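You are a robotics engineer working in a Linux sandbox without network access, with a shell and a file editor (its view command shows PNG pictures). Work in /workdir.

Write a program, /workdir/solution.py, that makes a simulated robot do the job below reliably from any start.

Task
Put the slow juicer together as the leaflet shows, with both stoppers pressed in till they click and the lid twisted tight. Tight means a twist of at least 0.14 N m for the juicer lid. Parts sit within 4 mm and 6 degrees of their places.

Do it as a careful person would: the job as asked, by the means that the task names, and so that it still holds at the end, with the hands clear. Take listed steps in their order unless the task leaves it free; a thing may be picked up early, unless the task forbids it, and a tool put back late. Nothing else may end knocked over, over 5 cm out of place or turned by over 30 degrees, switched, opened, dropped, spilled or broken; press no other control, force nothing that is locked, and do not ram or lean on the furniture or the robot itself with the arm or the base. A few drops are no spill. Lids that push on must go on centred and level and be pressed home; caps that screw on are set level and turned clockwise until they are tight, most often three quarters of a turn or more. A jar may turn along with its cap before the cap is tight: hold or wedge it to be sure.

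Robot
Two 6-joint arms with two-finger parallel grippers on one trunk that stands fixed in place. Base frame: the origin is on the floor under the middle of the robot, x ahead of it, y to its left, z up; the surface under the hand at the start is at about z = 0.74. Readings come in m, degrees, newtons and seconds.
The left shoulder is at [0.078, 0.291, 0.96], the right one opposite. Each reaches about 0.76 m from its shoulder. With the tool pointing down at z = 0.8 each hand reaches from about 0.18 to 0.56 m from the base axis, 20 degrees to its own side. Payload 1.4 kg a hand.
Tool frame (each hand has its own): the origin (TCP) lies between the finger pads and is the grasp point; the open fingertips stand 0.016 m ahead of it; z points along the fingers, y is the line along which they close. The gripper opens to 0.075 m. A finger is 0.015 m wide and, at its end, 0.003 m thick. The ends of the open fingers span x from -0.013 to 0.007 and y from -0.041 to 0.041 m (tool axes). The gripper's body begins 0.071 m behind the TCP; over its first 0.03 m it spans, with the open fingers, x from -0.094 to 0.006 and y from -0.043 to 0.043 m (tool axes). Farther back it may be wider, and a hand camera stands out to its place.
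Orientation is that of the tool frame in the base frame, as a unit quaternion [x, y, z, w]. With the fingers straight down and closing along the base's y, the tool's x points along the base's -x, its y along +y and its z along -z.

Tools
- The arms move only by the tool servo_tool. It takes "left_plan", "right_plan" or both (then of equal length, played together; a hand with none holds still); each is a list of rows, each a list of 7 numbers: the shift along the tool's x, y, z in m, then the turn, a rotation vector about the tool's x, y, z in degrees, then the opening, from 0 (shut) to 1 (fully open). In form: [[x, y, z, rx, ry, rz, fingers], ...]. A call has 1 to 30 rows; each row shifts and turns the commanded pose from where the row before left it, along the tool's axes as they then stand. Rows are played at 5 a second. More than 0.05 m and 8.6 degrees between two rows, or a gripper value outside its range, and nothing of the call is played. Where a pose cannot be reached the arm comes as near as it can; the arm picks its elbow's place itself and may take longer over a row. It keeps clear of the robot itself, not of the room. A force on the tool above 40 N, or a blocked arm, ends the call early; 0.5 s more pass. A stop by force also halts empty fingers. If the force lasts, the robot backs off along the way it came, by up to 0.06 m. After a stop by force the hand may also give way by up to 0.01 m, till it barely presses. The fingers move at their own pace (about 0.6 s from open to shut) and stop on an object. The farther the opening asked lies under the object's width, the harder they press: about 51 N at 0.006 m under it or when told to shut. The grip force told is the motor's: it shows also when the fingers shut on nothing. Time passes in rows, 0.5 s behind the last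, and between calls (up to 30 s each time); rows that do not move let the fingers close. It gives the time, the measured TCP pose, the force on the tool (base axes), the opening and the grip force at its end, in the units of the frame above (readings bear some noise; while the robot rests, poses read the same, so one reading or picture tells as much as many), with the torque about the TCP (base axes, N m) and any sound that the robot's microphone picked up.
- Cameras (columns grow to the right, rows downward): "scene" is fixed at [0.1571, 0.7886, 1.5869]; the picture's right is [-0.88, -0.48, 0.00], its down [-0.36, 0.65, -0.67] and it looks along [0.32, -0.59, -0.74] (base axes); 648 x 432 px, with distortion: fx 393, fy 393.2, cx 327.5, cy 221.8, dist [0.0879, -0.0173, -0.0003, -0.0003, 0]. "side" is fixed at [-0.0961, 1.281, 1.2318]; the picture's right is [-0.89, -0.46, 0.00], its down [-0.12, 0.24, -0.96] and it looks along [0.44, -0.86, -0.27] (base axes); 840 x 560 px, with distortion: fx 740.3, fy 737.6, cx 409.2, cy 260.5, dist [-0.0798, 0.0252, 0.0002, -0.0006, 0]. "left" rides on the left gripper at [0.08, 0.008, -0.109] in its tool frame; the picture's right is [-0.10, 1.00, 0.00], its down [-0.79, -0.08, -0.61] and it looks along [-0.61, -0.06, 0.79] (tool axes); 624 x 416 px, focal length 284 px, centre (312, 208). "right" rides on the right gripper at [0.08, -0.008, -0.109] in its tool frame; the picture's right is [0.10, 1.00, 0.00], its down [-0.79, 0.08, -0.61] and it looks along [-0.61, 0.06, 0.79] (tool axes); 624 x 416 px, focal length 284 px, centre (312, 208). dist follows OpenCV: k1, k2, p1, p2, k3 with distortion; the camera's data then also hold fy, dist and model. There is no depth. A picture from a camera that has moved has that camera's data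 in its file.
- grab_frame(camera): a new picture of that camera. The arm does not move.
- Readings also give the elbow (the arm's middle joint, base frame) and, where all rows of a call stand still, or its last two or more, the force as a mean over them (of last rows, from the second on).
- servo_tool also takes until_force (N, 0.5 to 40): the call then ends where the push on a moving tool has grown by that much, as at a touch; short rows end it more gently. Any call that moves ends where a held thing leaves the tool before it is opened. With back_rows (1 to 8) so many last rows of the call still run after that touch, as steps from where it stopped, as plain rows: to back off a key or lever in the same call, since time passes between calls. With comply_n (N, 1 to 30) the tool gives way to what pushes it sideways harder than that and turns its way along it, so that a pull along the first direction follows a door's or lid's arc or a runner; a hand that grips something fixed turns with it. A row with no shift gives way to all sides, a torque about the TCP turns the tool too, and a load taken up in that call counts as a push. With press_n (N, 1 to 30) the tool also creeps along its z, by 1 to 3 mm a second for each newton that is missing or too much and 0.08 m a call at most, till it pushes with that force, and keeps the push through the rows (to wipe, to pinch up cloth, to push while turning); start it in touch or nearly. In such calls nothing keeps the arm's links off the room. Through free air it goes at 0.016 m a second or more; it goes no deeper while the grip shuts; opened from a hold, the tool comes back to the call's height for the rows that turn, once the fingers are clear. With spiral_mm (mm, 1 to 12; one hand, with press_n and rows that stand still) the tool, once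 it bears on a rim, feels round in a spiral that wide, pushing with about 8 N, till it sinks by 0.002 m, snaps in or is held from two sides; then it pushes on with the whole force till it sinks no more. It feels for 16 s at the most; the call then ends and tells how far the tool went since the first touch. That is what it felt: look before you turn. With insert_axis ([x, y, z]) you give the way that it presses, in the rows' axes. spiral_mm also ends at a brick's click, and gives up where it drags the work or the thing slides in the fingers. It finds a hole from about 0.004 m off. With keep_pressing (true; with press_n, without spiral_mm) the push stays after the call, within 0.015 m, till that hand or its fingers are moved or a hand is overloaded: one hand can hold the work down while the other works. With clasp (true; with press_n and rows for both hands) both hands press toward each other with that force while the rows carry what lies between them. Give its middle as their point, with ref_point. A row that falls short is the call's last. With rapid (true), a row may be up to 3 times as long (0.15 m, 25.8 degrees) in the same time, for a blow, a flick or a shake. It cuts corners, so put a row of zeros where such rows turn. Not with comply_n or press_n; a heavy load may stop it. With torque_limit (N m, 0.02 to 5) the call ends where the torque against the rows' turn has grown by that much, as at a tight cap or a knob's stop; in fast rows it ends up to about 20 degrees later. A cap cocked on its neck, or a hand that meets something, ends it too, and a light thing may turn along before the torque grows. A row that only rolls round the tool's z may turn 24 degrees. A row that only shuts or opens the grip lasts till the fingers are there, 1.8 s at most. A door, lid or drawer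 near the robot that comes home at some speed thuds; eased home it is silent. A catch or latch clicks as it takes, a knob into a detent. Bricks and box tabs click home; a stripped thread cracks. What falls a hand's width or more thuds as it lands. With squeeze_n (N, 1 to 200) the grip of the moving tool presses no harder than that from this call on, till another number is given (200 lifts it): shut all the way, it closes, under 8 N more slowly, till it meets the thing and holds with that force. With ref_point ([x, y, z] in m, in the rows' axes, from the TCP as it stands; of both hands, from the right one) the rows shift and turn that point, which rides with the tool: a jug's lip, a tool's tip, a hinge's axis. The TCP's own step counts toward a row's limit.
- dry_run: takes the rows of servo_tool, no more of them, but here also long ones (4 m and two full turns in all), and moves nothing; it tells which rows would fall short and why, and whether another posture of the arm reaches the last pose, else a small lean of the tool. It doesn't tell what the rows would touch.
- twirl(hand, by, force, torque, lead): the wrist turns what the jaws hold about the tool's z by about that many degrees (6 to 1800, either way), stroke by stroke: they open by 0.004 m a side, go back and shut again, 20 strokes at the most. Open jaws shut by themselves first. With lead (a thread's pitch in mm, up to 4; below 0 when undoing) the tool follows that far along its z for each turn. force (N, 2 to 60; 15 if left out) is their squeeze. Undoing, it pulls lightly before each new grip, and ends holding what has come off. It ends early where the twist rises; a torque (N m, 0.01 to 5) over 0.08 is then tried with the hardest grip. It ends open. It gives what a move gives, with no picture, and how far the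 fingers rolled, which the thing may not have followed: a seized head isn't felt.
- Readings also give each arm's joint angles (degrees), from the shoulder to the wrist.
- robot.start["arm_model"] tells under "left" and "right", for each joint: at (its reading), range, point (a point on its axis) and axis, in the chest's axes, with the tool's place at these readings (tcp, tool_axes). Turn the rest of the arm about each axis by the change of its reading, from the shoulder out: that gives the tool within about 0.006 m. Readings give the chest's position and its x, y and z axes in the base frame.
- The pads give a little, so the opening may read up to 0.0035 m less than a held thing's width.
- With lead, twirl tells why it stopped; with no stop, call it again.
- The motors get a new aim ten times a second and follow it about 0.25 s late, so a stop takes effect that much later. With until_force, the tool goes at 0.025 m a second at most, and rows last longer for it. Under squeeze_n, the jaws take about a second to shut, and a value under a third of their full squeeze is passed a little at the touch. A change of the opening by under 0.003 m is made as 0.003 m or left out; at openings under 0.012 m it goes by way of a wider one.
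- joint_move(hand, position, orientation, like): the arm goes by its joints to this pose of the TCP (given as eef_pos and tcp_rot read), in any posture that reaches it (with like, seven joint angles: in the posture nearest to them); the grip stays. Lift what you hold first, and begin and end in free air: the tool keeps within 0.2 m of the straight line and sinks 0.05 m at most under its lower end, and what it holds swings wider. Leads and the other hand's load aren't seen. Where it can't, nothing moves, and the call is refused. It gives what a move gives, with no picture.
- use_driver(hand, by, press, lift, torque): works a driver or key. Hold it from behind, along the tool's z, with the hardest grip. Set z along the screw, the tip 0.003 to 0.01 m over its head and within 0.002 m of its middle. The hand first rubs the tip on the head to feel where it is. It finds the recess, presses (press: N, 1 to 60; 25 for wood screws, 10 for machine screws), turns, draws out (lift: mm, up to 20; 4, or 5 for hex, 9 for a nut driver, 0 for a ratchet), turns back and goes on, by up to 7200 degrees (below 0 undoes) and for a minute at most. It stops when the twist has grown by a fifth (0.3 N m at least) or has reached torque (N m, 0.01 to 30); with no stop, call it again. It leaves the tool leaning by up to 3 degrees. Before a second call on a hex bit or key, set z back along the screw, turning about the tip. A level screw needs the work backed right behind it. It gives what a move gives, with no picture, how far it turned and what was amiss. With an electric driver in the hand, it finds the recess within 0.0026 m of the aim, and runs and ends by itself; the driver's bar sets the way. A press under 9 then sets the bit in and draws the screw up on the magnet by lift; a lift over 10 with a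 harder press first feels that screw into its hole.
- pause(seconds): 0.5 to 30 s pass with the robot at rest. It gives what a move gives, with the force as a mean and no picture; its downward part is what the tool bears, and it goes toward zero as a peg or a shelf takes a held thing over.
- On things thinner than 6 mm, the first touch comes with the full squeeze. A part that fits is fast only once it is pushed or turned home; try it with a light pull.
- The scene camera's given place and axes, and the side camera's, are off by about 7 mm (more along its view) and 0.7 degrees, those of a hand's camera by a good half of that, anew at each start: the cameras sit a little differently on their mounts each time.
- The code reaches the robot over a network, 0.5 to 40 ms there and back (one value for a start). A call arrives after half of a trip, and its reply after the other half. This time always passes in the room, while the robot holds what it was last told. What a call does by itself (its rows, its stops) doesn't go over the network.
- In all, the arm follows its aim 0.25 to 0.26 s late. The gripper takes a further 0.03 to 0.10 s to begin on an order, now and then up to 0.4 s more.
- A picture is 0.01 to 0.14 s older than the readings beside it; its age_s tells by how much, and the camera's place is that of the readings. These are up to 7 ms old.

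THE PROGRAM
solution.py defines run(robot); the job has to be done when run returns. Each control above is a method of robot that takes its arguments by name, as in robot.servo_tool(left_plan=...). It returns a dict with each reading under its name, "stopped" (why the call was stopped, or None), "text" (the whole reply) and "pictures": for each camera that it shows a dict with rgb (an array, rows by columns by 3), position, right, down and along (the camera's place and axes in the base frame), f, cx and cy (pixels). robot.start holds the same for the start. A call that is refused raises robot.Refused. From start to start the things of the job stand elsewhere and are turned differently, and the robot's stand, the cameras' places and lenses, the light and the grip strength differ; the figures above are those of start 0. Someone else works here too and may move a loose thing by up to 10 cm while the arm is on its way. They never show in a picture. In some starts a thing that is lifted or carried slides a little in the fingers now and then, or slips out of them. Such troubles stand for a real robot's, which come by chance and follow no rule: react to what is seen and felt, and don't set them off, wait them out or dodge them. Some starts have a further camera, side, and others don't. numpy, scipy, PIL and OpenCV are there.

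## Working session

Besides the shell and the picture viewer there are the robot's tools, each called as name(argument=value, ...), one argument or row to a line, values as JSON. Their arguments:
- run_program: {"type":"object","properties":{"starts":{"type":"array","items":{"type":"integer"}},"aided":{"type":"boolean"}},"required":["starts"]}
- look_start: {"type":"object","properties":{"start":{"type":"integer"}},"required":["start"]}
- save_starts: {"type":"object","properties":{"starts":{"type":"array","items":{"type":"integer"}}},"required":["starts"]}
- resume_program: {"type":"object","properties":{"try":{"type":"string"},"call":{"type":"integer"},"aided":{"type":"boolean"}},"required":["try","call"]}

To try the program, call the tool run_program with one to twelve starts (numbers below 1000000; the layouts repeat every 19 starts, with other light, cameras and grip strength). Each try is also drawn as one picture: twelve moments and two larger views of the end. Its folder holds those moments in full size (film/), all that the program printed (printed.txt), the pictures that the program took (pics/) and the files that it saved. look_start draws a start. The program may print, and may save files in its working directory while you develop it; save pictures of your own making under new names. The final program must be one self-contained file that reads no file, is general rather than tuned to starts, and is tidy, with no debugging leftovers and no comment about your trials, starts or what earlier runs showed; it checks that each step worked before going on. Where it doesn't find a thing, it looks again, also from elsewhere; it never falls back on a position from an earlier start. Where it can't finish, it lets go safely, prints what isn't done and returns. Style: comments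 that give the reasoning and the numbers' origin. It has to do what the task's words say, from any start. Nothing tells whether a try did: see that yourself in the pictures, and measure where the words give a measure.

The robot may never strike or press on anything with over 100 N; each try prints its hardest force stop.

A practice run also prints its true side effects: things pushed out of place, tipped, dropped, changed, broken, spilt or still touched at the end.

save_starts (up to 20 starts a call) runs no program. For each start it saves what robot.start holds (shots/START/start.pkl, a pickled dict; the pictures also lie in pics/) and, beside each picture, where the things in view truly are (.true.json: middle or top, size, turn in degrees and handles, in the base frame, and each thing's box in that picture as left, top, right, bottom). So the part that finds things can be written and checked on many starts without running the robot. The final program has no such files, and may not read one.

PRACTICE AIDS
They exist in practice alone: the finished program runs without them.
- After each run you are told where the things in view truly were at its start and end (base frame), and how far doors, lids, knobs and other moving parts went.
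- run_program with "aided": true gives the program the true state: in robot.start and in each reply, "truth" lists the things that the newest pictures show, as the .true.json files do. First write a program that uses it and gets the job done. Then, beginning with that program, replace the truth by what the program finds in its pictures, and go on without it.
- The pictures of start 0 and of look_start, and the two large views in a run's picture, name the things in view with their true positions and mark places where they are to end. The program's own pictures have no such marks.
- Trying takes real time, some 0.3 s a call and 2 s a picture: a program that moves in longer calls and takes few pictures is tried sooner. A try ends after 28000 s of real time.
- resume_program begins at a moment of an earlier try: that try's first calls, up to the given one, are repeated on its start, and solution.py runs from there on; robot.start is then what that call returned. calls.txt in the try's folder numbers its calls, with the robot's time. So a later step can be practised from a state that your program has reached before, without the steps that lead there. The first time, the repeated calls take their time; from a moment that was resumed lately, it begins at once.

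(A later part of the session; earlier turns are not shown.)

```bash
cd /workdir && cat src/e_world.py src/e_xfind.py
```

```text
# ---------------------------------------------------------------------------
# What is known: one Kalman filter over the errors of arms and cameras and the poses of all parts.
# ---------------------------------------------------------------------------

STANDING, LYING = spread(1, 0.15, 0.15, 1), spread(1, 1, 1, 1)  # doubt about a part upright on the table, and otherwise


class Part:
    """A thing whose pose is reckoned from the table, from the hand that holds it, or from the base."""

    def __init__(self, world, name):
        self.world, self.name = world, name
        self.shape = SHAPES["stopper" if "stopper" in name else name]
        self.state = world.enlarge(np.zeros(6), STANDING)
        self.known, self.parent, self.rest, self.play = False, None, np.eye(4), STANDING
        self.failures, self.turned, self.done = 0, 0.0, False
        self.missed = 0  # pictures in a row that should have shown it and didn't
        self.step = STEPS.get(name)

    def pose(self, state=None):
        own = self.rest @ nudge((self.world.state if state is None else state)[..., self.state])
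        return own if self.parent is None else self.parent.pose(state) @ own

    def squash(self):
        """The rubber seal goes oval between the fingers. Taken for round, it would seem 2 mm farther off."""
        if self.name != "seal" or self.parent not in self.world.arms:
            return np.eye(3)
        closing, width = (inv(self.pose()) @ self.parent.pose())[:3, Y], self.parent.gap + 0.4 * MM  # the pads give
        return np.eye(3) - (1 - width / (2 * self.shape.radius)) * np.outer(closing, closing)

    def put(self, pose, doubt, parent=None, play=None):
        """Starts afresh from this pose. Play is how far the part may have shifted between two looks."""
        self.known, self.parent, self.missed = True, parent, 0
        self.rest = pose if parent is None else inv(parent.pose()) @ pose
        self.play = doubt if play is None else play
        self.world.forget(self.state, 0, doubt)
        self.world.state[self.state] = 0


class World:
    # The share of a shape's edges that a picture has to confirm, and what it may where the thing isn't.
    GOOD, GOOD_IN_SHADE, BARE = 0.33, 0.52, 0.22

    def __init__(self, robot):
        self.robot, self.state, self.covariance = robot, np.zeros(0), np.zeros((0, 0))
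        self.arms = [Hand(self, "left"), Hand(self, "right")]
        self.room_cameras = {name: self.enlarge(np.zeros(6), spread(7, 12, 0.7, 0.7))
                             for name in ("scene", "side") if name in robot.start["pictures"]}
        self.parts = {name: Part(self, name) for name in ["base", "leaflet", *STEPS]}
        self.base = self.parts["base"]
        self.fixtures = [(SHAPES["stand"], shift(z=TABLE))]
        self.table = None  # an outline within which there surely is table
        self.reserved = []  # outlines on the table that have to stay free
        self.clicks = 0

    def enlarge(self, mean, doubt):
        start = len(self.state)
        self.state = np.r_[self.state, mean]
        self.covariance = np.pad(self.covariance, (0, len(mean)))
        self.covariance[start:, start:] = np.diag(doubt ** 2)
        return np.arange(start, len(self.state))

    def forget(self, indices, keep, doubt):
        """Scales what is known about these states and adds new doubt."""
        self.covariance[indices] *= keep
        self.covariance[:, indices] *= keep
        self.covariance[indices, indices] += doubt ** 2

    def shake(self):
        """Work on the juicer shifts the parts in it, which have a millimetre or two of play."""
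        for part in self.parts.values():
            self.forget(part.state, 1, part.done * spread(0.8, 0, 0, 0.8))

    def follow(self, arm, q):
        """An arm's local error fades as its joints move; 10 degrees is a guess at how fast."""
        keep, local = np.exp(-norm(q - arm.q_seen) / (10 * DEG)), arm.state[Arm.LOCAL]
        self.state[local] *= keep
        self.forget(local, keep, Arm.SPREAD[Arm.LOCAL] * np.sqrt(1 - keep ** 2))
        arm.q_seen = q

    def known_parts(self):
        return [part for part in self.parts.values() if part.known]

    def things(self, *without):
        return self.fixtures + [(part.shape, part.pose()) for part in self.known_parts() if part not in without]

    def depth(self, point, targets, without):
        """How far it is from a point, toward each target, to the first thing but this one."""
        scene = [(shape, shift(*-point) @ pose) for shape, pose in self.things(without)]
        return cast_scene(scene, unit(targets - point))[:, 0]

    def hidden(self, point, eyes, part):
        """For each eye, whether other things hide this point of the part. A shaft within it doesn't count."""
        depth = self.depth(point, eyes, part)
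        return (depth > 15 * MM) & (depth < norm(eyes - point, axis=1))

    def view(self, camera, picture=None):
        view = View(picture or self.robot.grab_frame(camera=camera)["pictures"][camera])
        view.name, view.arm = camera, next((arm for arm in self.arms if arm.name == camera), None)
        if view.arm:
            view.q, view.gap = view.arm.q, view.arm.gap
            view.cover_hand(view.arm.mount @ nudge(self.state[view.arm.state[Arm.MOUNT]]), view.gap)
        for arm in self.arms:
            places, radii = arm.balls(arm.q)
            count = len(LINK_BALLS) if arm is view.arm else len(radii)
            view.cover_balls(apply(inv(self.camera(view)), places[:count]), radii[:count])
        return view

    def camera(self, view, state=None):
        state = self.state if state is None else state
        if view.arm is None:
            return view.given @ nudge(state[..., self.room_cameras[view.name]])
        return view.arm.true_links(view.q, state)[-1] @ view.arm.mount @ nudge(state[..., view.arm.state[Arm.MOUNT]])

    def linearise(self, pose_for):
        """A pose that depends on the state, and its step per change of the state."""
        poses = pose_for(self.state + 1e-6 * np.eye(len(self.state) + 1, len(self.state), -1))
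        return poses[0], step_between(poses[0], poses[1:]).T / 1e-6

    def absorb(self, pose_for, fit, gate=np.inf):
        """Kalman update with a fitted pose, twice over as the first errors are large. False if it jars."""
        before = self.state
        for _ in range(2):
            pose, rates = self.linearise(pose_for)
            surprise = step_between(pose, fit.pose) + fit.step + rates @ (self.state - before)
            weight = inv(rates @ self.covariance @ rates.T + fit.noise)
            if surprise @ weight @ surprise > gate:
                self.state = before
                return False
            gain = self.covariance @ rates.T @ weight
            self.state = before + gain @ surprise
        self.covariance -= gain @ rates @ self.covariance
        self.covariance = (self.covariance + self.covariance.T) / 2
        return True

    def scene(self, view, without=None):
        to_camera = inv(self.camera(view))
        return [(shape, to_camera @ pose) for shape, pose in self.things(without)]

    def fit_fingers(self, view):
        def pose_for(state):
            return inv(view.arm.mount @ nudge(state[..., view.arm.state[Arm.MOUNT]]))

        pose, rates = self.linearise(pose_for)
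        fit = Fit(lambda at, _: Edges.of_fingers(view, at, view.gap), pose, rates @ self.covariance @ rates.T)
        if fit.quality > self.GOOD:
            self.absorb(pose_for, fit, 30)
        return fit

    def fit_part(self, view, part, loose=0, shaded=False):
        """Looks for a part near where it is thought to be; it may have shifted by loose times its play.

        In deep shade the paints can't be trusted, and any edge has to do."""
        def pose_for(state):
            return inv(self.camera(view, state)) @ part.pose(state)

        def edges_at(pose, spacing):
            return Edges.of_shape(view, part.shape, part.squash(), pose, others, spacing, shaded)

        if view.arm:
            self.follow(view.arm, view.q)
        others = self.scene(view, part)
        pose, rates = self.linearise(pose_for)
        doubt = rates @ self.covariance @ rates.T + np.diag((spread(0.3, 0.3, 0.3, 0.3) + loose * part.play) ** 2)
        fit = Fit(edges_at, pose, doubt)
        # In a wide search a few edge points match something by chance, so they have to match all the better.
        chance = 3 / max(fit.support, 1) if loose > 1 else 0
        fit.good = fit.quality > (self.GOOD_IN_SHADE if shaded else self.GOOD) + chance
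        if fit.good and not self.absorb(pose_for, fit, 25):
            fit.good = False
            if loose:
                self.forget(part.state, 1, loose * part.play)
                fit.good = self.absorb(pose_for, fit, 40)
        return fit

    def study(self, view, watched=None):
        """Updates everything from one picture, the largest landmarks first. Returns the watched part's fit."""
        to_camera = inv(self.camera(view))

        def size(part):
            middle, radius = part.shape.ball()
            middle = apply(to_camera @ part.pose(), middle)
            off_axis = np.arccos(unit(middle)[Z]) - np.arcsin(min(radius / norm(middle), 1))
            return radius / norm(middle) * (off_axis < 50 * DEG) * (0.3 if part.name in FAINT else 1)

        for part in sorted(self.known_parts(), key=size, reverse=True):
            if part is not watched and size(part) > (0.02 if view.arm else 0):
                fit = self.fit_part(view, part)
                if fit.support > (25 if view.arm else 8):
                    part.missed = 0 if fit.good else part.missed + (fit.quality < self.BARE)
        fit = None
        for loose, shaded in ((1, False), (3, False), (0, True)) if watched else ():
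            fit = self.fit_part(view, watched, loose, shaded)
            if fit.good:
                watched.missed = 0
                break
        return fit


FAINT = ("juice cup", "bowl", "leaflet")  # poor landmarks: clear, or only roughly measured

# ---------------------------------------------------------------------------
# Finding a thing anywhere on the table.
# ---------------------------------------------------------------------------

WHOLE_TABLE = np.array([(0.1, -0.75), (0.95, 0.75)])  # a little more than the arms can reach
# Weights of brightness, the two colour differences and edge strength. Shadows make brightness the least sure.
WEIGHTS = np.array([0.6, 1, 1, 0.12], np.float32)


def explained(world, view, paints=range(len(PAINT))):
    """The pixels that show the robot, or a known thing in one of these paints."""
    size, rows, columns = 4, *view.covered.shape
    pixels = np.stack(np.meshgrid(np.arange(1.5, columns, size), np.arange(1.5, rows, size)), -1)
    rays = unit(np.dstack([(pixels - view.centre) / view.f, np.ones(pixels.shape[:2])]))
    depth, paint, *_ = cast_scene(world.scene(view), rays.reshape(-1, 3)).T
    known = (np.isfinite(depth) & np.isin(paint, paints)).reshape(rays.shape[:2])
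    known = cv2.resize(known.astype(np.uint8), (columns, rows), interpolation=cv2.INTER_NEAREST)
    return cv2.dilate(known | view.covered | view.own_hand, np.ones((5, 5), np.uint8)) > 0


def unexplained(world, view):
    """The picture's colours and edge strength where it shows nothing known, and an image that is 1 there."""
    free = np.float32(~explained(world, view))
    edge = sum(np.sum(slope ** 2, 2) for slope in view.slope(1.0))
    edge /= edge + 9 * np.median(edge)  # half strength at three times the picture's grain
    return np.dstack([view.colour, edge]) * WEIGHTS * free[..., None], free


def expected(shape, pose, points, eyes, blur):
    """What the eyes would see toward these points, on average, if the shape stood at that pose."""
    total = 0
    for eye in apply(inv(pose), eyes):
        rays = unit(apply(inv(pose), points.reshape(-1, 3)) - eye)
        rims, _, paints = shape.outline(eye, blur)
        off = np.full(len(rays), np.inf)
        if CLEAR in paints:
            off = cKDTree(unit(rims[paints == CLEAR] - eye)).query(rays)[0] * norm(eye)
        total += np.c_[PAINT[shape.cast(eye, rays)[:, 1].astype(int)], np.exp(-0.5 * (off / blur) ** 2)]
    return (total * WEIGHTS / len(eyes)).astype(np.float32).reshape(*points.shape[:-1], 4)


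def candidates(world, shape, views, area, stance, yaws):
    """The likeliest poses of a thing on the table, each with a vote from 0 to 1.

    All pictures are laid onto a few level planes and averaged. What truly is there stays sharp in that
    average and the rest smears out, so it can be matched with the same average made from the shape."""
    body = apply(stance, shape.skin)
    radius = norm(body[:, :2], axis=1).max()
    cell = np.clip(radius / 12, 2.5 * MM, 10 * MM)
    levels = np.linspace(2 * MM, min(body[:, Z].max() - 1 * MM, 0.085), 4)
    reach = int(radius / cell) + 4

    def planes(xs, ys):
        return np.stack(np.meshgrid(levels, xs, ys, indexing="ij"), -1)[..., [1, 2, 0]]

    places = planes(*(np.arange(low - reach * cell, high + reach * cell, cell) for low, high in area.T))
    places = (places + [0, 0, TABLE]).astype(np.float32)
    total, weight, eyes = 0, 0, []
    for view in views:
        camera = world.camera(view)
        eyes.append(camera[:3, 3] - [*area.mean(0), TABLE])
        pixels = view.pixels(apply(inv(camera).astype(np.float32), places)).reshape(-1, places.shape[2], 2)
        features, free = unexplained(world, view)
        total, weight = total + view.at(features, pixels), weight + view.at(free, pixels)
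    # One picture's worth of bare table goes in too, so that a place seen by few counts for less.
    bare = np.float32([*PAINT[GREY], 0.2]) * WEIGHTS
    seen = ((total + 0.5 * bare) / (weight[..., None] + 0.5)).reshape(*places.shape[:-1], 4)
    channels = 4 if any(cone[5] == CLEAR for cone in shape.cones) else 3
    seen, window, votes = seen[..., :channels], planes(*[np.arange(-reach, reach + 1) * cell] * 2), []
    for yaw in yaws:
        pose = turn(Z, yaw) @ stance
        model = expected(shape, pose, window, np.array(eyes[::len(eyes) // 5 + 1]), cell)[..., :channels]
        near = shape.distance(apply(inv(pose), window.reshape(-1, 3))).reshape(window.shape[:-1]) < 4 * cell
        alike = apart = 0
        for plane, pattern, mask in zip(seen, model, near.any(0, keepdims=True).astype(np.float32).repeat(4, 0)):
            pattern = (pattern - np.average(pattern.reshape(-1, channels), 0, mask.ravel())) * mask[..., None]
            alike += sum(cv2.filter2D(plane[..., k], -1, pattern[..., k]) for k in range(channels))
            apart += (np.sum(pattern ** 2) + cv2.filter2D(np.sum(plane ** 2, 2), -1, mask)
                      - np.sum(cv2.filter2D(plane, -1, mask) ** 2, 2) / mask.sum())
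        votes.append(2 * alike / apart)
    yaws, votes = yaws[np.argmax(votes, 0)], np.max(votes, 0)
    found, spots = [], places[0, ..., :2]
    votes[np.any((spots < area[0]) | (spots > area[1]), -1)] = -1
    for _ in range(5):
        best = np.unravel_index(votes.argmax(), votes.shape)
        found.append((votes[best], shift(*spots[best], TABLE) @ turn(Z, yaws[best]) @ stance))
        votes[norm(spots - spots[best], axis=-1) < max(0.6 * radius, 0.02)] = -1
    return found


def likeness(world, view, paint):
    """How much each pixel looks like that paint, from 0 to 1."""
    def hue(colour):
        return np.concatenate([0.12 * np.log(colour[..., :1] + 0.05), colour[..., 1:] / (colour[..., :1] + 0.1)], -1)

    seen = hue(cv2.GaussianBlur(view.colour, (0, 0), 1)) - hue(PAINT[GREY])
    wanted = hue(PAINT[paint]) - hue(PAINT[GREY])
    if paint == BLACK:
        share = seen @ wanted / (wanted @ wanted) - 3 * norm(seen[..., 1:], axis=2)
    else:  # against the surroundings, as the table mirrors more colour than clear plastic has
        coarse = cv2.medianBlur(cv2.resize(seen.astype(np.float32), (16, 11), interpolation=cv2.INTER_AREA), 5)
        share = (seen - cv2.resize(coarse, seen.shape[1::-1]))[..., 1:] @ wanted[1:] / (wanted[1:] @ wanted[1:])
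    share = np.clip(2 * share - 0.5, 0, 1)
    # A known thing may hide the part, and one of a similar paint tells nothing either way.
    similar = explained(world, view, (RED, BROWN, BLACK, MESH) if paint == BLACK else (RED, BROWN, ORANGE))
    return np.float32(np.select([similar, explained(world, view)], [0.3 + 0.2 * share, 0.3 + 0.7 * share], share))


def by_colour(part, views, area):
    """Poses, turned any way, in which a part of one colour lies within patches of that colour in all pictures."""
    shape, random, middle = part.shape, np.random.default_rng(0), part.shape.ball()[0]
    maps = [(view, inv(part.world.camera(view)), likeness(part.world, view, shape.cones[0][5])) for view in views]
    skin = random.permutation(shape.skin)[:100] - middle

    def cover(points):
        return np.mean([view.at(image, view.pixels(apply(eye, points)), 0.3).mean(1) for view, eye, image in maps], 0)

    def above_table(poses):
        return raised(poses, np.maximum(TABLE - apply(poses, skin)[..., Z].min(1), 0))

    # It may lie on the table or on top of another thing.
    spots = np.stack(np.meshgrid(*(np.arange(*span, 0.01) for span in area.T), TABLE), -1).reshape(-1, 3)
    overhead = np.array([*area.mean(0), 10])
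    depth = part.world.depth(overhead, spots, part)
    hit = np.isfinite(depth)
    spots = np.vstack([spots, overhead + unit(spots[hit] - overhead) * depth[hit, None]]) + middle
    spot = spots[cover(spots[:, None] + 0.6 * skin[:20]).argmax()]
    # Many random turns each climb to their own best, in ever smaller steps; the worst drop out on the way.
    poses = above_table(shift(*spot) @ nudge(np.c_[np.zeros((60, 3)), Rotation.random(60, 0).as_rotvec()]))
    for scale in 0.8 ** np.arange(14):
        steps = scale * random.normal(size=(40, 6)) * np.repeat([0.3 * shape.radius, 15 * DEG], 3)
        steps[0] = 0
        tried = above_table((poses[:, None] @ nudge(steps)).reshape(-1, 4, 4))
        votes = cover(apply(tried, skin))
        best = votes.reshape(-1, len(steps)).argmax(1) + len(steps) * np.arange(len(poses))
        best = best[np.argsort(-votes[best])[:-3]]
        poses = tried[best]
    return [(vote, pose @ shift(*-middle)) for k, (vote, pose) in enumerate(zip(votes[best], poses))
            if np.all(poses[:k, :3, Z] @ pose[:3, Z] < np.cos(30 * DEG))]


def likely_poses(part, views, area, fallen=False):
    """The best candidates for a part that stands or, if it may have fallen, lies or leans in any way."""
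    def best(options, count):
        # The seal is the same either way up, so its top is taken to be the side that faces up and toward the robot.
        options = [(vote, pose) for vote, pose in options
                   if part.name != "seal" or pose[:3, Z] @ ([0, 0, 2] - pose[:3, 3]) > 0]
        options.sort(key=lambda option: -option[0])
        return [option for option in options[:count] if option[0] > 0.7 * options[0][0]]

    world, shape = part.world, part.shape
    options = best(candidates(world, shape, views, area, shape.stance, shape.yaws), 5)
    if fallen:
        options += best(chain(*(candidates(world, shape, views, area, stance, np.arange(0, 360, 15) * DEG)
                                for stance in shape.falls)), 5)
        if not shape.boxes and len({cone[5] for cone in shape.cones}) == 1:
            options += best(by_colour(part, views, area), 6)
    return sorted(options, key=lambda option: -option[0])


def lettering(world, views, side):
    """How bright the tray is where PULP and JUICE would be printed if they were on this side."""
    x, y = np.meshgrid(np.r_[-116:-80:4, 82:118:4], side * np.arange(42, 54, 3))
    points, light = np.c_[x.ravel(), y.ravel(), np.full(x.size, 10)] * MM, []
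    for view in views:
        seen = apply(inv(world.camera(view)) @ world.base.pose(), points)
        free = view.shows(seen) & (cast_scene(world.scene(view), unit(seen))[:, 0] > norm(seen, axis=1) - 5 * MM)
        light += list(view.at(view.colour, view.pixels(seen))[free, 0])
    return np.median(light) if light else 0


def find(part, views, options, needed):
    """Tries each (vote, pose) by fitting the part's edges there in all pictures, and keeps the best."""
    world, part.known, last = part.world, False, part.pose()
    before, trials = (world.state, world.covariance, part.rest, part.parent, part.play), []
    for vote, pose in options:
        # The nearest pictures go first. The base has to start with the room cameras, as the arms still err.
        if part is not world.base:
            views = sorted(views, key=lambda view: norm(world.camera(view)[:3, 3] - pose[:3, 3]))
        standing = norm(pose[Z, :3] - part.shape.stance[Z, :3]) < 0.6 * DEG and abs(pose[Z, 3] - TABLE) < 0.6 * MM
        across = 3 + 0.06 * part.shape.radius / MM
        # Off the table top the lean is in doubt. A poor first picture can mislead a wide search, so a narrow one too.
        doubts = [spread(across, 0.15, 0.15, 8)] if standing else [spread(across, across, lean, 8) for lean in (1, 8)]
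        play = STANDING if standing else LYING
        for doubt, yaw in product(doubts, (0, np.pi) if part.name == "bowl" else (0,)):
            world.state, world.covariance = (np.copy(array) for array in before[:2])
            part.put(pose @ turn(Z, yaw), doubt, play=play)
            fits = [world.fit_part(view, part) for view in views]
            support = np.sqrt([fit.support for fit in fits])
            quality = support @ [fit.quality for fit in fits] / (support.sum() + 5)
            if quality > needed:
                trials.append((quality + 0.3 * vote, (world.state, world.covariance, part.rest, None, play)))
    _, best = max([(0, before), *trials], key=lambda trial: trial[0])
    world.state, world.covariance, part.rest, part.parent, part.play = best
    part.known = bool(trials)
    if part.known and part is world.base:
        # Its two ends look alike. At first the lettering tells them apart, later the way it stood before.
        if world.table is None:
            wrong_way = lettering(world, views, 1) > lettering(world, views, -1)
        else:
            wrong_way = part.pose()[:, X] @ last[:, X] < 0
        if wrong_way:
            part.put(part.pose() @ turn(Z, np.pi), STANDING)
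    return part.known
```

```bash
cd /workdir && cat src/i_job.py src/k_run.py
```

```text
# ---------------------------------------------------------------------------
# Taking, carrying and leaving a part.
# ---------------------------------------------------------------------------

# How far a part may shift as the fingers shut or open, and between two looks on its seat.
IN_HAND, SEATED = spread(1.5, 1.5, 1.5, 1.5), spread(1, 1, 1, 1)


def confirm(hand, part):
    """Updates a standing part's pose from the hand's camera, which may also show that it has gone."""
    fit = hand.look(part)
    if fit.support > 15 and not fit.good and fit.quality < 0.38:  # any edges at all: a bare place gives up to 0.31
        raise Lost(f"the {part.name} isn't where it was")


def confirm_turn(hand, cage):
    """From afar the cage's thin bars hardly show, and its rings fit at any turn. So all turns are tried from near."""
    before, view = cage.pose(), cage.world.view(hand.name)
    find(cage, [view], [(0, before @ turn(Z, yaw * DEG)) for yaw in range(-80, 81, 20)], SURE)
    cage.known = True
    if abs(yaw_of(inv(before) @ cage.pose())) > 10 * DEG:
        raise Trouble("the cage has been turned")


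def inspect(hand, part):
    """Finds how a part has come to rest, from other sides if the hand's first picture shows too little of it."""
    world, others = part.world, look_round(part, part.pose(), 0.14, 3)
    fits = (world.study(view, part) for view in chain([world.view(hand.name)], others))
    wanted = 3 if part.name == "juice cup" else 1  # one picture leaves the clear cup's range in doubt by 4 mm
    if not list(islice((fit for fit in fits if fit.good and fit.support > 20), wanted)):
        raise Lost(f"the {part.name} isn't where it was put")


def confirm_held(hand, part):
    """Updates a held part's pose. It may have slid a good way, or out of the fingers."""
    if hand.gap < 1.2 * MM:  # the thinnest wall reads 2.5 mm
        raise Dropped(f"the {part.name} isn't in the fingers")
    if not hand.look(part).good:
        hand.world.fit_part(hand.world.view(hand.name), part, 7)


def approach(part, carry, spare):
    """Brings the open hand to where it is to grip."""
    hand = carry.hand
    if not np.isfinite(carry.cost):
        raise NoWay(f"no hand can take the {part.name} to its place")
    go_to(hand.other, *PARKED)
    hand.opening = opening_for(carry.grip, spare)
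    hand.travel(hand.joints_for(backed_off(carry.grasp(part), 50 * MM))[0])
    # Someone may move the part up to the last moment, so there is a look before each move and before the grip.
    confirm(hand, part)
    check_table(hand)
    if part.name == "cage":
        confirm_turn(hand, part)
    for distances in (24,), (9, 0):
        for distance in distances:
            hand.steer(backed_off(carry.grasp(part), distance * MM))
        confirm(hand, part)
    if hand.line_up(carry.grasp(part), 1.5 * MM) > 4 * MM:
        raise Trouble(f"the {hand.name} hand doesn't get to the {part.name}")


def shut_on(part, carry, squeeze):
    hand, opening = carry.hand, carry.hand.opening
    hand.fingers(0, squeeze_n=squeeze)
    if hand.gap > carry.grip.width + 3 * MM:  # a light squeeze can't drag the fingertips over the table
        hand.slide(raised(carry.grasp(part), 1.5 * MM))
    if hand.gap < 1.2 * MM or not -4 * MM < hand.gap - carry.grip.width < 5 * MM:  # the pads give by up to 3.5 mm
        hand.fingers(opening)
        raise Lost(f"the fingers have missed the {part.name}")


def take(part, carry):
    hand = carry.hand
    approach(part, carry, spare_for(part))
    shut_on(part, carry, part.step.squeeze)
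    part.put(part.pose(), IN_HAND, hand)
    hand.load = part


def descend(part, carry, rest):
    """Lowers the held part to that height over its goal. False if it is held up sooner.

    The force reading is mostly friction, so a touch is told by the tool staying behind. In steps of 6 mm the
    soft arm then presses with some 10 N."""
    start, end = carry.height(part), rest - 1.5 * MM
    for height in np.linspace(start, end, int(np.ceil(abs(start - end) / (6 * MM))) + 1)[1:]:
        carry.hand.slide(carry.tool(part, height))
        if carry.height(part) > height + 4 * MM:
            carry.hand.wiggle()
            if carry.height(part) > height + 4 * MM:
                break
    confirm_held(carry.hand, part)
    return carry.height(part) < rest + 2.5 * MM and lean_of(inv(carry.goal(part)) @ part.pose()) < 8 * DEG


# Where a part is tried if it is held up on a rim, in mm ahead of and beside where its seat is seen.
# The fits leave up to 2 mm across the camera's view and twice that along it.
TRIES = [(0, 0)] + sorted(((0.9 * i, 1.8 * j) for i in range(-6, 7) for j in (-1, 0, 1) if (i + j) % 2 == 0),
                          key=lambda place: np.hypot(place[0] / 2, place[1]))[:15]


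def bring(part, carry):
    """Lifts the held part, carries it to its goal and lowers it there; on its seat, also pushes or turns it home."""
    hand, step = carry.hand, part.step
    over, entry, rest = np.array([step.over, step.entry, step.rest] if carry.spot is None else [20, 3, 0]) * MM
    hand.back_off(lift_for(part), raised)
    confirm_held(hand, part)
    hand.travel(hand.joints_for(carry.tool(part, over + 15 * MM))[0])
    confirm_held(hand, part)
    check_table(hand)
    hand.steer(carry.tool(part, entry + 11 * MM))
    pushes = 0
    for ahead, beside in np.array(TRIES) * MM:
        x, y = hand.pose()[:2, Y]
        attempt = carry._replace(aside=(ahead * y + beside * x, beside * y - ahead * x))
        hand.steer(attempt.tool(part, entry + 7 * MM))
        confirm_held(hand, part)
        if hand.line_up(attempt.tool(part, entry + 3 * MM), 1 * MM, level=True) > 5 * MM:
            break  # something holds the hand off
        if not descend(part, attempt, rest):
            entry = min(entry, carry.height(part))
            part.world.shake()
        elif carry.spot is not None or finish(part, carry):
            return
        else:
            pushes += 1
        hand.back_off(6 * MM, raised)
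        if pushes == 3:  # then the grip is more likely at fault than the place
            break
    raise Trouble(f"the {part.name} doesn't go down")


def let_go(part, carry):
    hand, pose = carry.hand, part.pose()
    hand.relax()
    hand.fingers(opening_for(carry.grip, 5 * MM))
    hand.load = None
    if carry.spot is None:
        part.world.shake()
        lean = max(1.5, 1 * MM / part.shape.ball()[1] / DEG)  # on a small part, a millimetre is several degrees
        part.put(pose, spread(1.5, 2.5, lean, 1.5), part.world.parts[part.step.support], SEATED)
    elif lean_of(carry.spot) > 20 * DEG:
        part.put(pose, 3 * LYING, play=LYING)
    else:
        part.put(shift(*pose[:2, 3], TABLE) @ turn(Z, yaw_of(pose)), spread(2, 0.15, 0.15, 2), play=STANDING)


# ---------------------------------------------------------------------------
# The parts that need more than setting down.
# ---------------------------------------------------------------------------

def push_seal_home(part, carry):
    """The seal is tight all the way down the shaft. Pushed off its middle it cocks, so it stays in the grip."""
    hand = carry.hand
    hand.fingers(0, squeeze_n=30)
    if hand.gap < 22 * MM:  # it is squashed flat unless it is on the shaft
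        hand.fingers(0, squeeze_n=part.step.squeeze)
        return False
    for force in 6, 10, 14, 20, 26, 32:
        hand.slide(carry.tool(part, max(carry.height(part) - 8 * MM, 0)), pace=4 * MM, push=(0, 0, -force))
        if hand.force[Z] > 25:  # the most that a push fit takes
            break
    hand.fingers(0, squeeze_n=12)  # now it can swivel between the pads, and the push lays it flat on the bowl's floor
    return True


def click_stopper(part, carry):
    """Pushed straight down, a spout tips the bowl from 11 N on. So the push leans toward the bowl's foot, and
    the sideways share comes first, as it has to take up the bowl's play."""
    world, hand = part.world, carry.hand
    clicks, inward = world.clicks, unit((world.parts["bowl"].pose() - seat_of(part))[:3, 3] * [1, 1, 0])
    for across, down in (8, 4), (10, 11), (11, 16), (13, 21), (16, 26), (19, 32):
        hand.slide(carry.tool(part, 0), pace=3 * MM, push=across * inward - [0, 0, down])
        part.done = world.clicks > clicks
        if part.done or norm(hand.force) > 30:
            break
    return part.done


def strokes(part, carry, stride, push, count):
    """Turns the held part clockwise under a light push and yields at each stride; regrips where the arm ends."""
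    hand = carry.hand
    grasp = inv(shift(*part.pose()[:3, 3])) @ hand.pose()
    part.put(part.pose(), IN_HAND, part.world.parts[part.step.support])

    def tool(angle):
        return shift(*part.pose()[:3, 3]) @ turn(Z, -angle) @ grasp

    def farthest(angle, way):
        """The angle up to which the hand can turn that way, with some room left for new estimates."""
        angles = angle + way * np.arange(2, 41) * 5 * DEG
        q, room = hand.joints_for(tool(angles))
        free = (room > 3 * DEG) & (hand.clearance(q, opening_for(carry.grip, 5 * MM)) > 1 * MM)
        return np.r_[angle, angles][np.cumprod(free).sum()]

    first = 0
    for _ in range(count):
        last = farthest(first, 1)
        angles = np.linspace(first, last, int(np.ceil((last - first) / stride)) + 1)
        for angle, advance in zip(angles, np.diff(angles, prepend=first)):
            hand.slide(tool(angle), push=(0, 0, -push))
            part.turned += advance
            yield
        hand.relax()
        hand.fingers(opening_for(carry.grip, 5 * MM))
        first = farthest(last, -1)
        hand.play(hand.aim_for(tool(last + (first - last) * share)) for share in eased((last - first) / (5 * DEG)))
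        hand.look(part)
        hand.line_up(tool(first), 1.5 * MM)
        hand.fingers(0, squeeze_n=part.step.squeeze)


def key_auger(part, carry):
    """The auger's socket is a hexagon: it drops onto the shaft once in 60 degrees."""
    hand, top = carry.hand, carry.hand.pose()[Z, 3]
    grasp = part.pose()[:3, 3] - hand.pose()[:3, 3]
    for _ in strokes(part, carry, 7 * DEG, 6, 4):
        if hand.pose()[Z, 3] < top - 4 * MM:
            part.put(raised(part.pose(), hand.pose()[Z, 3] + grasp[Z] - part.pose()[Z, 3]), IN_HAND, hand)
            carry = carry._replace(yaw=yaw_of(inv(seat_of(part)) @ part.pose()))
            descend(part, carry, 0)
            hand.slide(carry.tool(part, 0), push=(0, 0, -10))
            return True
    raise Trouble("the auger doesn't drop onto the shaft")


def tighten_lid(part, carry):
    """The thread runs at under 0.1 N m for half a turn and then ends hard.

    Beyond that the fingers slip on the chute and tip the bowl, hence the short strides and the stop at once."""
    hand, binding = carry.hand, 0
    for _ in strokes(part, carry, 8 * DEG, 3, 10):
        twist = hand.torque + np.cross(hand.pose()[:3, 3] - part.pose()[:3, 3], hand.force)
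        # The 0.14 N m asked for, and the joints' friction of up to 0.15 N m that the reading may include.
        hard = twist[Z] > 0.38
        if hard and part.turned > 135 * DEG:
            part.done = True
            return True
        binding = binding + 1 if hard else 0
        if binding == 3:
            raise Trouble("the lid binds before the end of its thread")
    raise Trouble("the lid doesn't get tight")


FINISH = {"seal": push_seal_home, "auger": key_auger, "pulp stopper": click_stopper, "juice stopper": click_stopper,
          "lid": tighten_lid}
FELT = ("pulp stopper", "juice stopper", "lid")  # a picture can't tell that these are home


def finish(part, carry):
    """Pushes or turns a part home if it needs that. False if it doesn't go in here."""
    if part.name in FINISH:
        if not FINISH[part.name](part, carry):
            return False
        # Under such a load the arm bends by up to a centimetre, which its readings don't show.
        height = 0 if part.done else max(offset_of(part)[Z], 0)
        part.put(raised(seat_of(part), height), IN_HAND, carry.hand)
    return True


# ---------------------------------------------------------------------------
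# The job.
# ---------------------------------------------------------------------------

def seated(part):
    """The task allows 4 mm and 6 degrees; the rest is for what the pictures may be off."""
    pose = inv(seat_of(part)) @ part.pose()
    twist = abs(wrap(yaw_of(pose), part.step.period * DEG)) * (part.step.period >= 180)
    # The auger comes to lie right on the seal, so a seal that isn't quite down is worth another push or two.
    proud = part.name == "seal" and pose[Z, 3] > (1.2 + 0.5 * part.failures) * MM
    return norm(pose[:3, 3]) < 3.5 * MM and max(lean_of(pose), twist) < 5 * DEG and not proud


def judge(part):
    """Notes whether a part that has just been seen is in its place. From then on it goes along with its support."""
    if part.name not in FELT and seated(part):
        part.done = True
        if part.parent is None:
            part.put(part.pose(), SEATED, part.world.parts[part.step.support])


def move(part, carry):
    """One carry, to the seat or to another place on the table."""
    origin = part.pose()
    take(part, carry)
    try:
        if stuck(part):
            finish(part, carry._replace(yaw=yaw_of(inv(seat_of(part)) @ part.pose())))
        else:
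            bring(part, carry)
    except Lost:
        raise
    except Trouble:
        part.failures += 1
        if part.parent is carry.hand and not stuck(part):
            carry = plan_way_out(part, carry, origin)
            bring(part, carry)
    let_go(part, carry)
    carry.hand.back_off(50 * MM)
    if part.failures > 1 and carry.spot is not None:  # it may not stand the way it seems to
        relocate(part)
    elif not part.done:
        inspect(carry.hand, part)
        judge(part)
        part.failures += carry.spot is None and not part.done


def release(hand, lower):
    """Gets rid of the load after all else has failed; if it is still held, only once it rests on something."""
    part = hand.load
    with suppress(Trouble):
        if lower:
            height = apply(part.pose(), part.shape.skin)[:, Z].min() - TABLE
            descend(part, Carry(0, hand, None, 0, 0, raised(part.pose(), -height)), 0)
    part.put(part.pose(), IN_HAND)
    hand.load = None
    hand.fingers(min(hand.gap + 10 * MM, FULL_GAP))


def make_room(part):
    """Moves the nearest loose part aside, if it is so near that it may be in the fingers' way."""
    skin = apply(part.pose(), part.shape.skin)
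    gaps = {other: other.shape.distance(apply(inv(other.pose()), skin)).min() for other in part.world.known_parts()
            if other.step and other.parent is None and other is not part}
    if min(gaps.values(), default=1) < 0.04:
        with suppress(Trouble):
            persist(min(gaps, key=gaps.get), plan_aside, 2)


def persist(part, plan, tries=12):
    """Carries a part by that plan till it is in its place, or aside. Mishaps that may repeat count as failures."""
    for _ in range(tries):
        before = part.pose()
        try:
            move(part, plan(part))
            if plan is plan_aside:
                return
        except Trouble as trouble:
            holders = [hand for hand in part.world.arms if hand.load]
            for hand in holders:
                release(hand, not isinstance(trouble, Lost))
            if holders or isinstance(trouble, Lost) and not spotted(part):
                relocate(part)
            elif not isinstance(trouble, Lost):
                with suppress(Trouble):
                    moved_parts(part.world)
            part.failures += not holders and norm((part.pose() - before)[:3, 3]) < 0.01
            judge(part)
            if isinstance(trouble, NoWay) and plan is plan_carry and part.failures > 1:
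                make_room(part)
        if part.done:
            return
    raise Trouble(f"the {part.name} doesn't get into its place")


def run(robot):
    world = World(robot)
    try:
        survey(world)
        bring_within_reach(world)
        for name in STEPS:
            persist(world.parts[name], plan_carry)
    except Trouble as trouble:
        print(f"Giving up, as {trouble}. Not done:", ", ".join(name for name in STEPS if not world.parts[name].done))
    for hand in world.arms:
        with suppress(Trouble):
            go_to(hand, *PARKED)
```

```bash
cd /workdir && cat src/g_plan.py src/j_base.py
```

```text
# ---------------------------------------------------------------------------
# Choosing hand and grip. The arms are short for this table, so most grips have to be tilted.
# ---------------------------------------------------------------------------

TILTS = np.arange(-30, 86, 5) * DEG
HEADINGS = np.arange(0, 360, 10) * DEG
PAD, PAD_RADIUS = np.array([-2, 0, 9]) * MM, 7.5 * MM  # the largest circle on a fingertip, in tool axes
Grip = namedtuple("Grip", "tool width cost")  # the tool's pose in the part's axes, at heading 0


def has_fallen(part):
    return lean_of(part.pose()) > 20 * DEG


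def grips_for(part, tilts=TILTS):
    holds = part.step.holds if part.step else RING_HOLDS
    if has_fallen(part):
        holds = holds + FALLEN_HOLDS.get(part.name, [])
    # After a failure, grips between the grid's angles and dearer ones get their chance.
    grips, random = [], np.random.default_rng(part.failures)
    twist, tip = random.uniform(-1, 1, 2) * [5 * DEG, 2.5 * DEG] * (part.failures > 0)
    for rank, (width, lowest, wall, past) in enumerate(np.array(holds) * MM):
        for offset in sorted({-wall, wall}):
            for tilt in tilts + tip:
                height = lowest + PAD_RADIUS * (abs(np.cos(tilt)) + abs(np.sin(tilt)))
                if abs(tilt) > 90 * DEG:  # the part's top may be on the table
                    height = min(height, part.shape.height - 11 * MM)
                tool = turn(Z, twist) @ tool_at(past, offset, height, 0, tilt) @ shift(*-PAD)
                # At about 25 degrees the camera has a good view of both the part and what lies below it.
                cost = rank + ((tilt - 25 * DEG) / (40 * DEG)) ** 2
                grips.append(Grip(tool, width, cost + random.uniform(0, min(1.5 * part.failures, 4))))
    return grips


def opening_for(grip, spare):
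    return min(grip.width + 2 * spare, FULL_GAP)


def stance_costs(hand, part, pose, grips, rise, spare, any_yaw=False):
    """Cost of taking or leaving the part at this pose, for each grip and heading; infinite where it can't be.

    The hand has to fit there open by spare a side, to back off, and to rise with the part. It had better have
    room to spare, a straight wrist and a camera that sees the part."""
    if part is hand.world.parts["seal"] and pose[Z, 3] > TABLE + 0.1:
        pose = raised(pose, 6 * MM)  # on the last bit down into the bowl, the fingers may brush its rim
    itself = [] if any_yaw else [(part.shape, pose)]
    costs = np.full((len(grips), len(HEADINGS)), np.inf)
    tools = pose @ turn(Z, HEADINGS) @ np.array([grip.tool for grip in grips])[:, None]
    widths = np.array([grip.width for grip in grips])
    for grip in {grip.width: grip for grip in grips}.values():
        g, h = np.nonzero((widths == grip.width)[:, None] & (hand.joints_for(tools)[1] > 0))
        room, gap = np.full(len(g), np.inf), np.full(len(g), np.inf)
        moves = [(backed_off, distance * MM) for distance in (0, 12, 28, 50)]
        moves += [(raised, height) for height in np.linspace(rise, 0, int(rise / 0.03) + 1, endpoint=False)]
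        for move, distance in moves:
            if not len(g):
                break
            q, joint_room = hand.joints_for(move(tools[g, h], distance))
            if move is raised:
                free = hand.clearance(q, grip.width, skip=[part], later=True)
            else:
                free = hand.clearance(q, opening_for(grip, spare), skip=[part], extra=itself, later=True)
            room, gap = np.minimum(room, joint_room), np.minimum(gap, free)
            keep = (room > 0) & (gap > 1 * MM)
            g, h, room, gap = g[keep], h[keep], room[keep], gap[keep]
        swivel = hand.joints_for(tools[g, h])[0][:, 4:] - [np.pi / 2, 0]
        middle = apply(pose, apply(grip.tool, PAD) * [0, 0, 1])
        blind = hand.world.hidden(middle, (tools[g, h] @ hand.mount)[:, :3, 3], part)
        costs[g, h] = 3 * np.exp(-room / (4 * DEG)) + 6 * np.exp(-gap / (2.5 * MM))
        costs[g, h] += 0.3 * (swivel ** 2).sum(1) + 3 * blind
    return costs


def seat_of(part):
    """The part's final pose. Only base and bowl have a yaw that counts."""
    support = part.world.parts[part.step.support]
    seat = support.pose() @ shift(part.step.x * MM, 0, part.step.z * MM)
    if part.name == "sieve" and support.done:  # it has more play than its cup, and can take up half of that one's
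        seat = shift(*-offset_of(support)[:2] / 2) @ seat
    return seat


def offset_of(part):
    """Where the part's foot is from its seat, in the room's axes."""
    return part.pose()[:3, 3] - seat_of(part)[:3, 3]


def lift_for(part):
    """How far the part has to go straight up to be free."""
    offset = offset_of(part)
    return max(0.04, (part.step.over + 15) * MM - offset[Z]) if norm(offset[:2]) < 0.02 else 0.04


def spare_for(part):
    """How far the open fingers stay off a part that they are to take; less where there is little room."""
    return 5 * MM if norm(offset_of(part)[:2]) < 0.02 else 9 * MM


def stuck(part):
    """Whether the part is centred on its seat and may be partly pushed or screwed on."""
    offset = offset_of(part)
    return (lean_of(part.pose()) < STICKING.get(part.name, 0) * DEG and norm(offset[:2]) < 4 * MM
            and offset[Z] < (part.step.rest + 4) * MM)


def free_spots(part, count):
    """Places on the table where the part has room, those first that both hands reach well."""
    world, spots = part.world, []
    taken = [footprint(apply(pose, shape.skin)) for shape, pose in world.things(part)] + world.reserved
    for x in np.arange(0.22, 0.66, 0.02):
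        for y in np.arange(-0.56, 0.57, 0.02):
            room = min(-cv2.pointPolygonTest(outline, (x, y), True) for outline in taken) - part.shape.radius
            if room > 12 * MM and cv2.pointPolygonTest(world.table, (x, y), True) > 0.5 * part.shape.radius:
                awkward = sorted(abs(norm(hand.shoulder[:2] - (x, y)) - 0.4) for hand in world.arms)
                spots.append((awkward[0] + 0.5 * awkward[1] - 2 * min(room, 0.06), x, y))
    chosen = []
    for _, *spot in sorted(spots):
        if len(chosen) < count and all(norm(np.subtract(spot, other)) > 0.05 for other in chosen):
            chosen.append(spot)
    return [shift(*spot, TABLE) @ turn(Z, yaw_of(seat_of(part))) for spot in chosen]


class Carry(namedtuple("Carry", "cost hand grip heading yaw spot aside", defaults=[(0, 0)])):
    """Taking a part at a heading in its own axes, and leaving it turned by yaw on a spot, or else on its seat."""

    def grasp(self, part):
        return part.pose() @ turn(Z, self.heading) @ self.grip.tool

    def goal(self, part):
        return shift(*self.aside) @ (seat_of(part) if self.spot is None else self.spot) @ turn(Z, self.yaw)

    def height(self, part):
        return part.pose()[Z, 3] - self.goal(part)[Z, 3]

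    def tool(self, part, height):
        """The tool's pose that puts the part, as it now lies in the hand, this far over the goal."""
        return raised(self.goal(part), height) @ inv(part.pose()) @ self.hand.pose()


def carries(part, grips, takes, leaves, spot=None):
    """The cheapest carry for each yaw, given each hand's stance costs at the two ends."""
    best, own = [], np.array([[grip.cost] for grip in grips])
    for k, yaw in enumerate(HEADINGS):
        total = own + np.array(takes) + np.roll(leaves, -k, -1)
        a, g, h = np.unravel_index(total.argmin(), total.shape)
        best.append(Carry(total[a, g, h], part.world.arms[a], grips[g], HEADINGS[h], yaw, spot))
    return best


def cheapest(options):
    if not options:
        raise NoWay("there is no room")
    return min(options, key=lambda option: option.cost)


def seat_costs(part, grips):
    rise = (part.step.over + 15) * MM
    return np.array([stance_costs(hand, part, seat_of(part), grips, rise, 5 * MM) for hand in part.world.arms])


def plan_carry(part):
    """The carry to the seat or, if there is no good one, to a spot from which there is."""
    grips, hands, stride = grips_for(part), part.world.arms, part.step.period // 10
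    seat = seat_costs(part, grips)
    here = [stance_costs(hand, part, part.pose(), grips, lift_for(part), spare_for(part)) for hand in hands]
    if part.name in TWISTED:  # the more headings a grip has on the seat, the fewer strokes it takes
        seat += 20 / np.maximum(np.isfinite(seat).sum(-1, keepdims=True) - 1, 0.1)
    # A part that is taken as it lies is less well known in the hand, so it had better be stood on the table first.
    best = cheapest(carries(part, grips, here, seat + 20 * has_fallen(part))[::stride])
    own = np.array([[grip.cost] for grip in grips])
    second_carry = 3  # what one more carry is worth, in the units of the stance costs
    if stuck(part) or np.isfinite(best.cost) and best.cost < (own + here).min() + (own + seat).min() + second_carry:
        return best
    for spot in free_spots(part, 10):
        there = [stance_costs(hand, part, spot, grips, 0.04, 9 * MM, any_yaw=True) for hand in hands]
        onward = np.array([carry.cost for carry in carries(part, grips, there, seat)])
        for k, carry in enumerate(carries(part, grips, here, there, spot)):
            best = cheapest([best, carry._replace(cost=carry.cost + np.roll(onward, k)[::stride].min() + second_carry)])
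    return plan_tumble(part) if has_fallen(part) and np.isinf(best.cost) else best


def plan_tumble(part):
    """For a fallen part that the usual tilts can't set up: a carry that can, or that lays it so that one can."""
    grips, options = grips_for(part, np.arange(-175, 180, 10) * DEG), []

    def costs(pose):
        return np.array([stance_costs(hand, part, pose, grips, 0.04, 9 * MM) for hand in part.world.arms])

    here = costs(part.pose())
    for upright in free_spots(part, 2) if np.isfinite(here).any() else ():
        standing = costs(upright)
        options += carries(part, grips, here, standing, upright)
        setting_up = np.array([[grip.cost] for grip in grips]) + standing.min(-1, keepdims=True)
        for stance, angle in product(sorted(part.shape.falls, key=lean_of)[:3], HEADINGS[::6]):
            spot = upright @ turn(Z, angle) @ stance
            there = costs(spot)
            carry = cheapest(carries(part, grips, here, there, spot)[::1 if len(part.shape.yaws) == 1 else 18])
            # From upside down it may take a second such carry.
            again = 30 if lean_of(stance) < lean_of(part.pose()) - 20 * DEG else np.inf
            options.append(carry._replace(cost=carry.cost + min((there + setting_up).min(), again) + 20))
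    return cheapest(options)


def plan_aside(part):
    """The carry to any free spot."""
    grips, hands = grips_for(part), part.world.arms
    here = [stance_costs(hand, part, part.pose(), grips, 0.04, 9 * MM) for hand in hands]
    options = []
    for spot in free_spots(part, 4):
        there = [stance_costs(hand, part, spot, grips, 0.04, 9 * MM, any_yaw=True) for hand in hands]
        options += carries(part, grips, here, there, spot)
    return cheapest(options)


def plan_way_out(part, carry, origin):
    """The carry that leaves a held part on the table, with the grip as it is."""
    grip = carry.grip._replace(tool=inv(part.pose()) @ carry.hand.pose())
    spots = free_spots(part, 10) + [origin] * bool(abs(origin[Z, 3] - TABLE) < 2 * MM and lean_of(origin) < 2 * DEG)
    costs = np.array([stance_costs(carry.hand, part, spot, [grip], 0.04, 5 * MM)[0] for spot in spots])
    if not np.isfinite(costs).any():
        raise NoWay(f"there is no place to put the {part.name} down")
    s, h = np.unravel_index(costs.argmin(), costs.shape)
    return carry._replace(spot=spots[s], yaw=HEADINGS[h])

# ---------------------------------------------------------------------------
# Drawing the base nearer, where it stands so that the arms can't reach all its seats.
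# ---------------------------------------------------------------------------

RING = 98.6 * MM  # from the base's middle to that of either cup's ring
# How far the pulp cup's seat, the shaft and the juice cup's seat may be from a shoulder, and how much less if the
# motor is in between. Beyond that the arms' geometry leaves hardly a grip that suits both table and seat.
REACH, LESS_BEHIND = np.array([0.622, 0.572, 0.622]), 0.045
Draw = namedtuple("Draw", "cost side way moves in_way")  # way and moves are in the base's present axes


def overreach(world, poses):
    """By how much the worst seat is too far off, for these poses of the base."""
    seats = apply(poses, [(-RING, 0, 0), (0, 0, 0), (RING, 0, 0)])[..., :2]
    reaches = np.array([seats - hand.true_links(hand.q)[0][:2, 3] for hand in world.arms])
    behind = np.maximum(np.sum(unit(reaches) * unit(seats - seats[..., 1:2, :]), -1), 0)
    return (norm(reaches, axis=-1) + LESS_BEHIND * behind ** 2 - REACH).min(0).max(-1)


def dragged(side, way):
    """The base's moves, a centimetre apart, as one of its rings is drawn that way.

    Friction makes it follow like a trailer whose axle lies 115 mm beyond its middle."""
    moves = [np.eye(4)]
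    for _ in range(18):
        ring, axle = apply(moves[-1], [(side * RING, 0, 0), (-side * 115 * MM, 0, 0)])
        swing = np.cross(ring - axle, 0.01 * way)[Z] / norm(ring - axle) ** 2
        moves.append(shift(*ring + 0.01 * way) @ turn(Z, swing) @ shift(*-ring) @ moves[-1])
    return np.array(moves)


def plan_draw(world):
    """The shortest pull that brings all seats 15 mm within reach, and the parts that have to make way for it."""
    base, options = world.base, []
    others = [part for part in world.known_parts() if part is not base]
    skins = [apply(inv(base.pose()) @ part.pose(), part.shape.skin) for part in others]
    points, starts = np.vstack(skins), np.cumsum([0] + [len(skin) for skin in skins[:-1]])
    for side in -1, 1:
        ring = apply(base.pose(), (side * RING, 0, 0))[:2]
        awkward = max(min(norm(ring - hand.shoulder[:2]) for hand in world.arms) - 0.5, 0)
        for angle in np.arange(-100, 101, 10) * DEG:  # pushed rather than pulled, it would jack-knife
            way = side * turn(Z, angle)[:3, X]
            moves = dragged(side, way)
            gaps = np.array([np.minimum.reduceat(base.shape.distance(apply(inv(m), points)), starts) for m in moves])
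            met = np.minimum.accumulate(gaps) < np.minimum(0.02, gaps[0] - 2 * MM)
            for k in range(1, len(moves)):
                in_way = [others[i] for i in np.flatnonzero(met[k])]
                if abs(yaw_of(moves[k])) > 20 * DEG or any(part.step is None for part in in_way):
                    break
                # The arm bends under the pull, so the base stays a centimetre behind the hand.
                left = max(overreach(world, base.pose() @ moves[k - 1]) + 0.015, 0)
                cost = 5 * left + awkward + 0.01 * k + 0.05 * len(in_way)
                options.append(Draw(cost, side, way, moves[:k + 1], in_way))
    return cheapest(options)


def plan_pinch(base, draw):
    """The grip on the ring's wall that has room all the way, best with the fingers closing along the pull."""
    grips, ring, options = grips_for(base), shift(draw.side * RING), []
    tools = ring @ turn(Z, HEADINGS) @ np.array([grip.tool for grip in grips])[:, None]
    for hand in base.world.arms:
        costs = np.array([[grip.cost] for grip in grips]) + 2 * (1 - abs(tools[..., :3, Y] @ draw.way))
        for k in 0, len(draw.moves) // 2, -1:
            # The fingertips all but touch the tray, so their room is judged a centimetre higher.
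            pose = raised(base.pose() @ draw.moves[k] @ ring, 0.01)
            costs += stance_costs(hand, base if k else None, pose, grips, 0, 8 * MM, any_yaw=True)
        g, h = np.unravel_index(costs.argmin(), costs.shape)
        options.append(Carry(costs[g, h], hand, grips[g]._replace(tool=tools[g, h]), 0, 0, None))
    return cheapest(options)


def pull(base, draw):
    """Slides the base along the table. The force grows till it follows; that takes about 18 N."""
    carry = plan_pinch(base, draw)
    hand, force, reached = carry.hand, 11, 0
    approach(base, carry, 8 * MM)
    hand.slide(carry.grasp(base), push=(0, 0, -3))  # down onto the tray, as the ring is only 6 mm high
    shut_on(base, carry, 60)
    poses, way = base.pose() @ draw.moves, base.pose()[:3, :3] @ draw.way
    tools = poses @ inv(poses[0]) @ hand.pose()
    with suppress(Trouble):
        while reached < len(tools) - 1 and force < 40 and hand.gap > 1.2 * MM:
            hand.slide(tools[reached + 1], pace=6 * MM, push=force * way - [0, 0, 1])
            nearest = norm(tools[:, :3, 3] - hand.pose()[:3, 3], axis=1).argmin()
            force, reached = force + 3 * (nearest <= reached), max(nearest, reached)
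    hand.relax()
    nearest = norm(tools[:, :3, 3] - hand.pose()[:3, 3], axis=1).argmin()
    base.put(poses[max(nearest - 1, 0)], spread(7, 0.15, 0.15, 4), play=STANDING)
    hand.fingers(opening_for(carry.grip, 8 * MM))
    hand.back_off(50 * MM)
    confirm(hand, base)
    for view in look_round(base, base.pose(), 0.2, 3):
        base.world.study(view)


def bring_within_reach(world):
    base = world.base
    for _ in range(4):
        if overreach(world, base.pose()) < 0:
            return
        try:
            draw = plan_draw(world)
            world.reserved = [footprint(apply(base.pose() @ draw.moves, base.shape.skin).reshape(-1, 3))]
            for part in draw.in_way:
                persist(part, plan_aside)
            pull(base, draw)
        except Lost:
            if not spotted(base):
                relocate(base)
        except Trouble:
            base.failures += 1
        world.reserved = []
```

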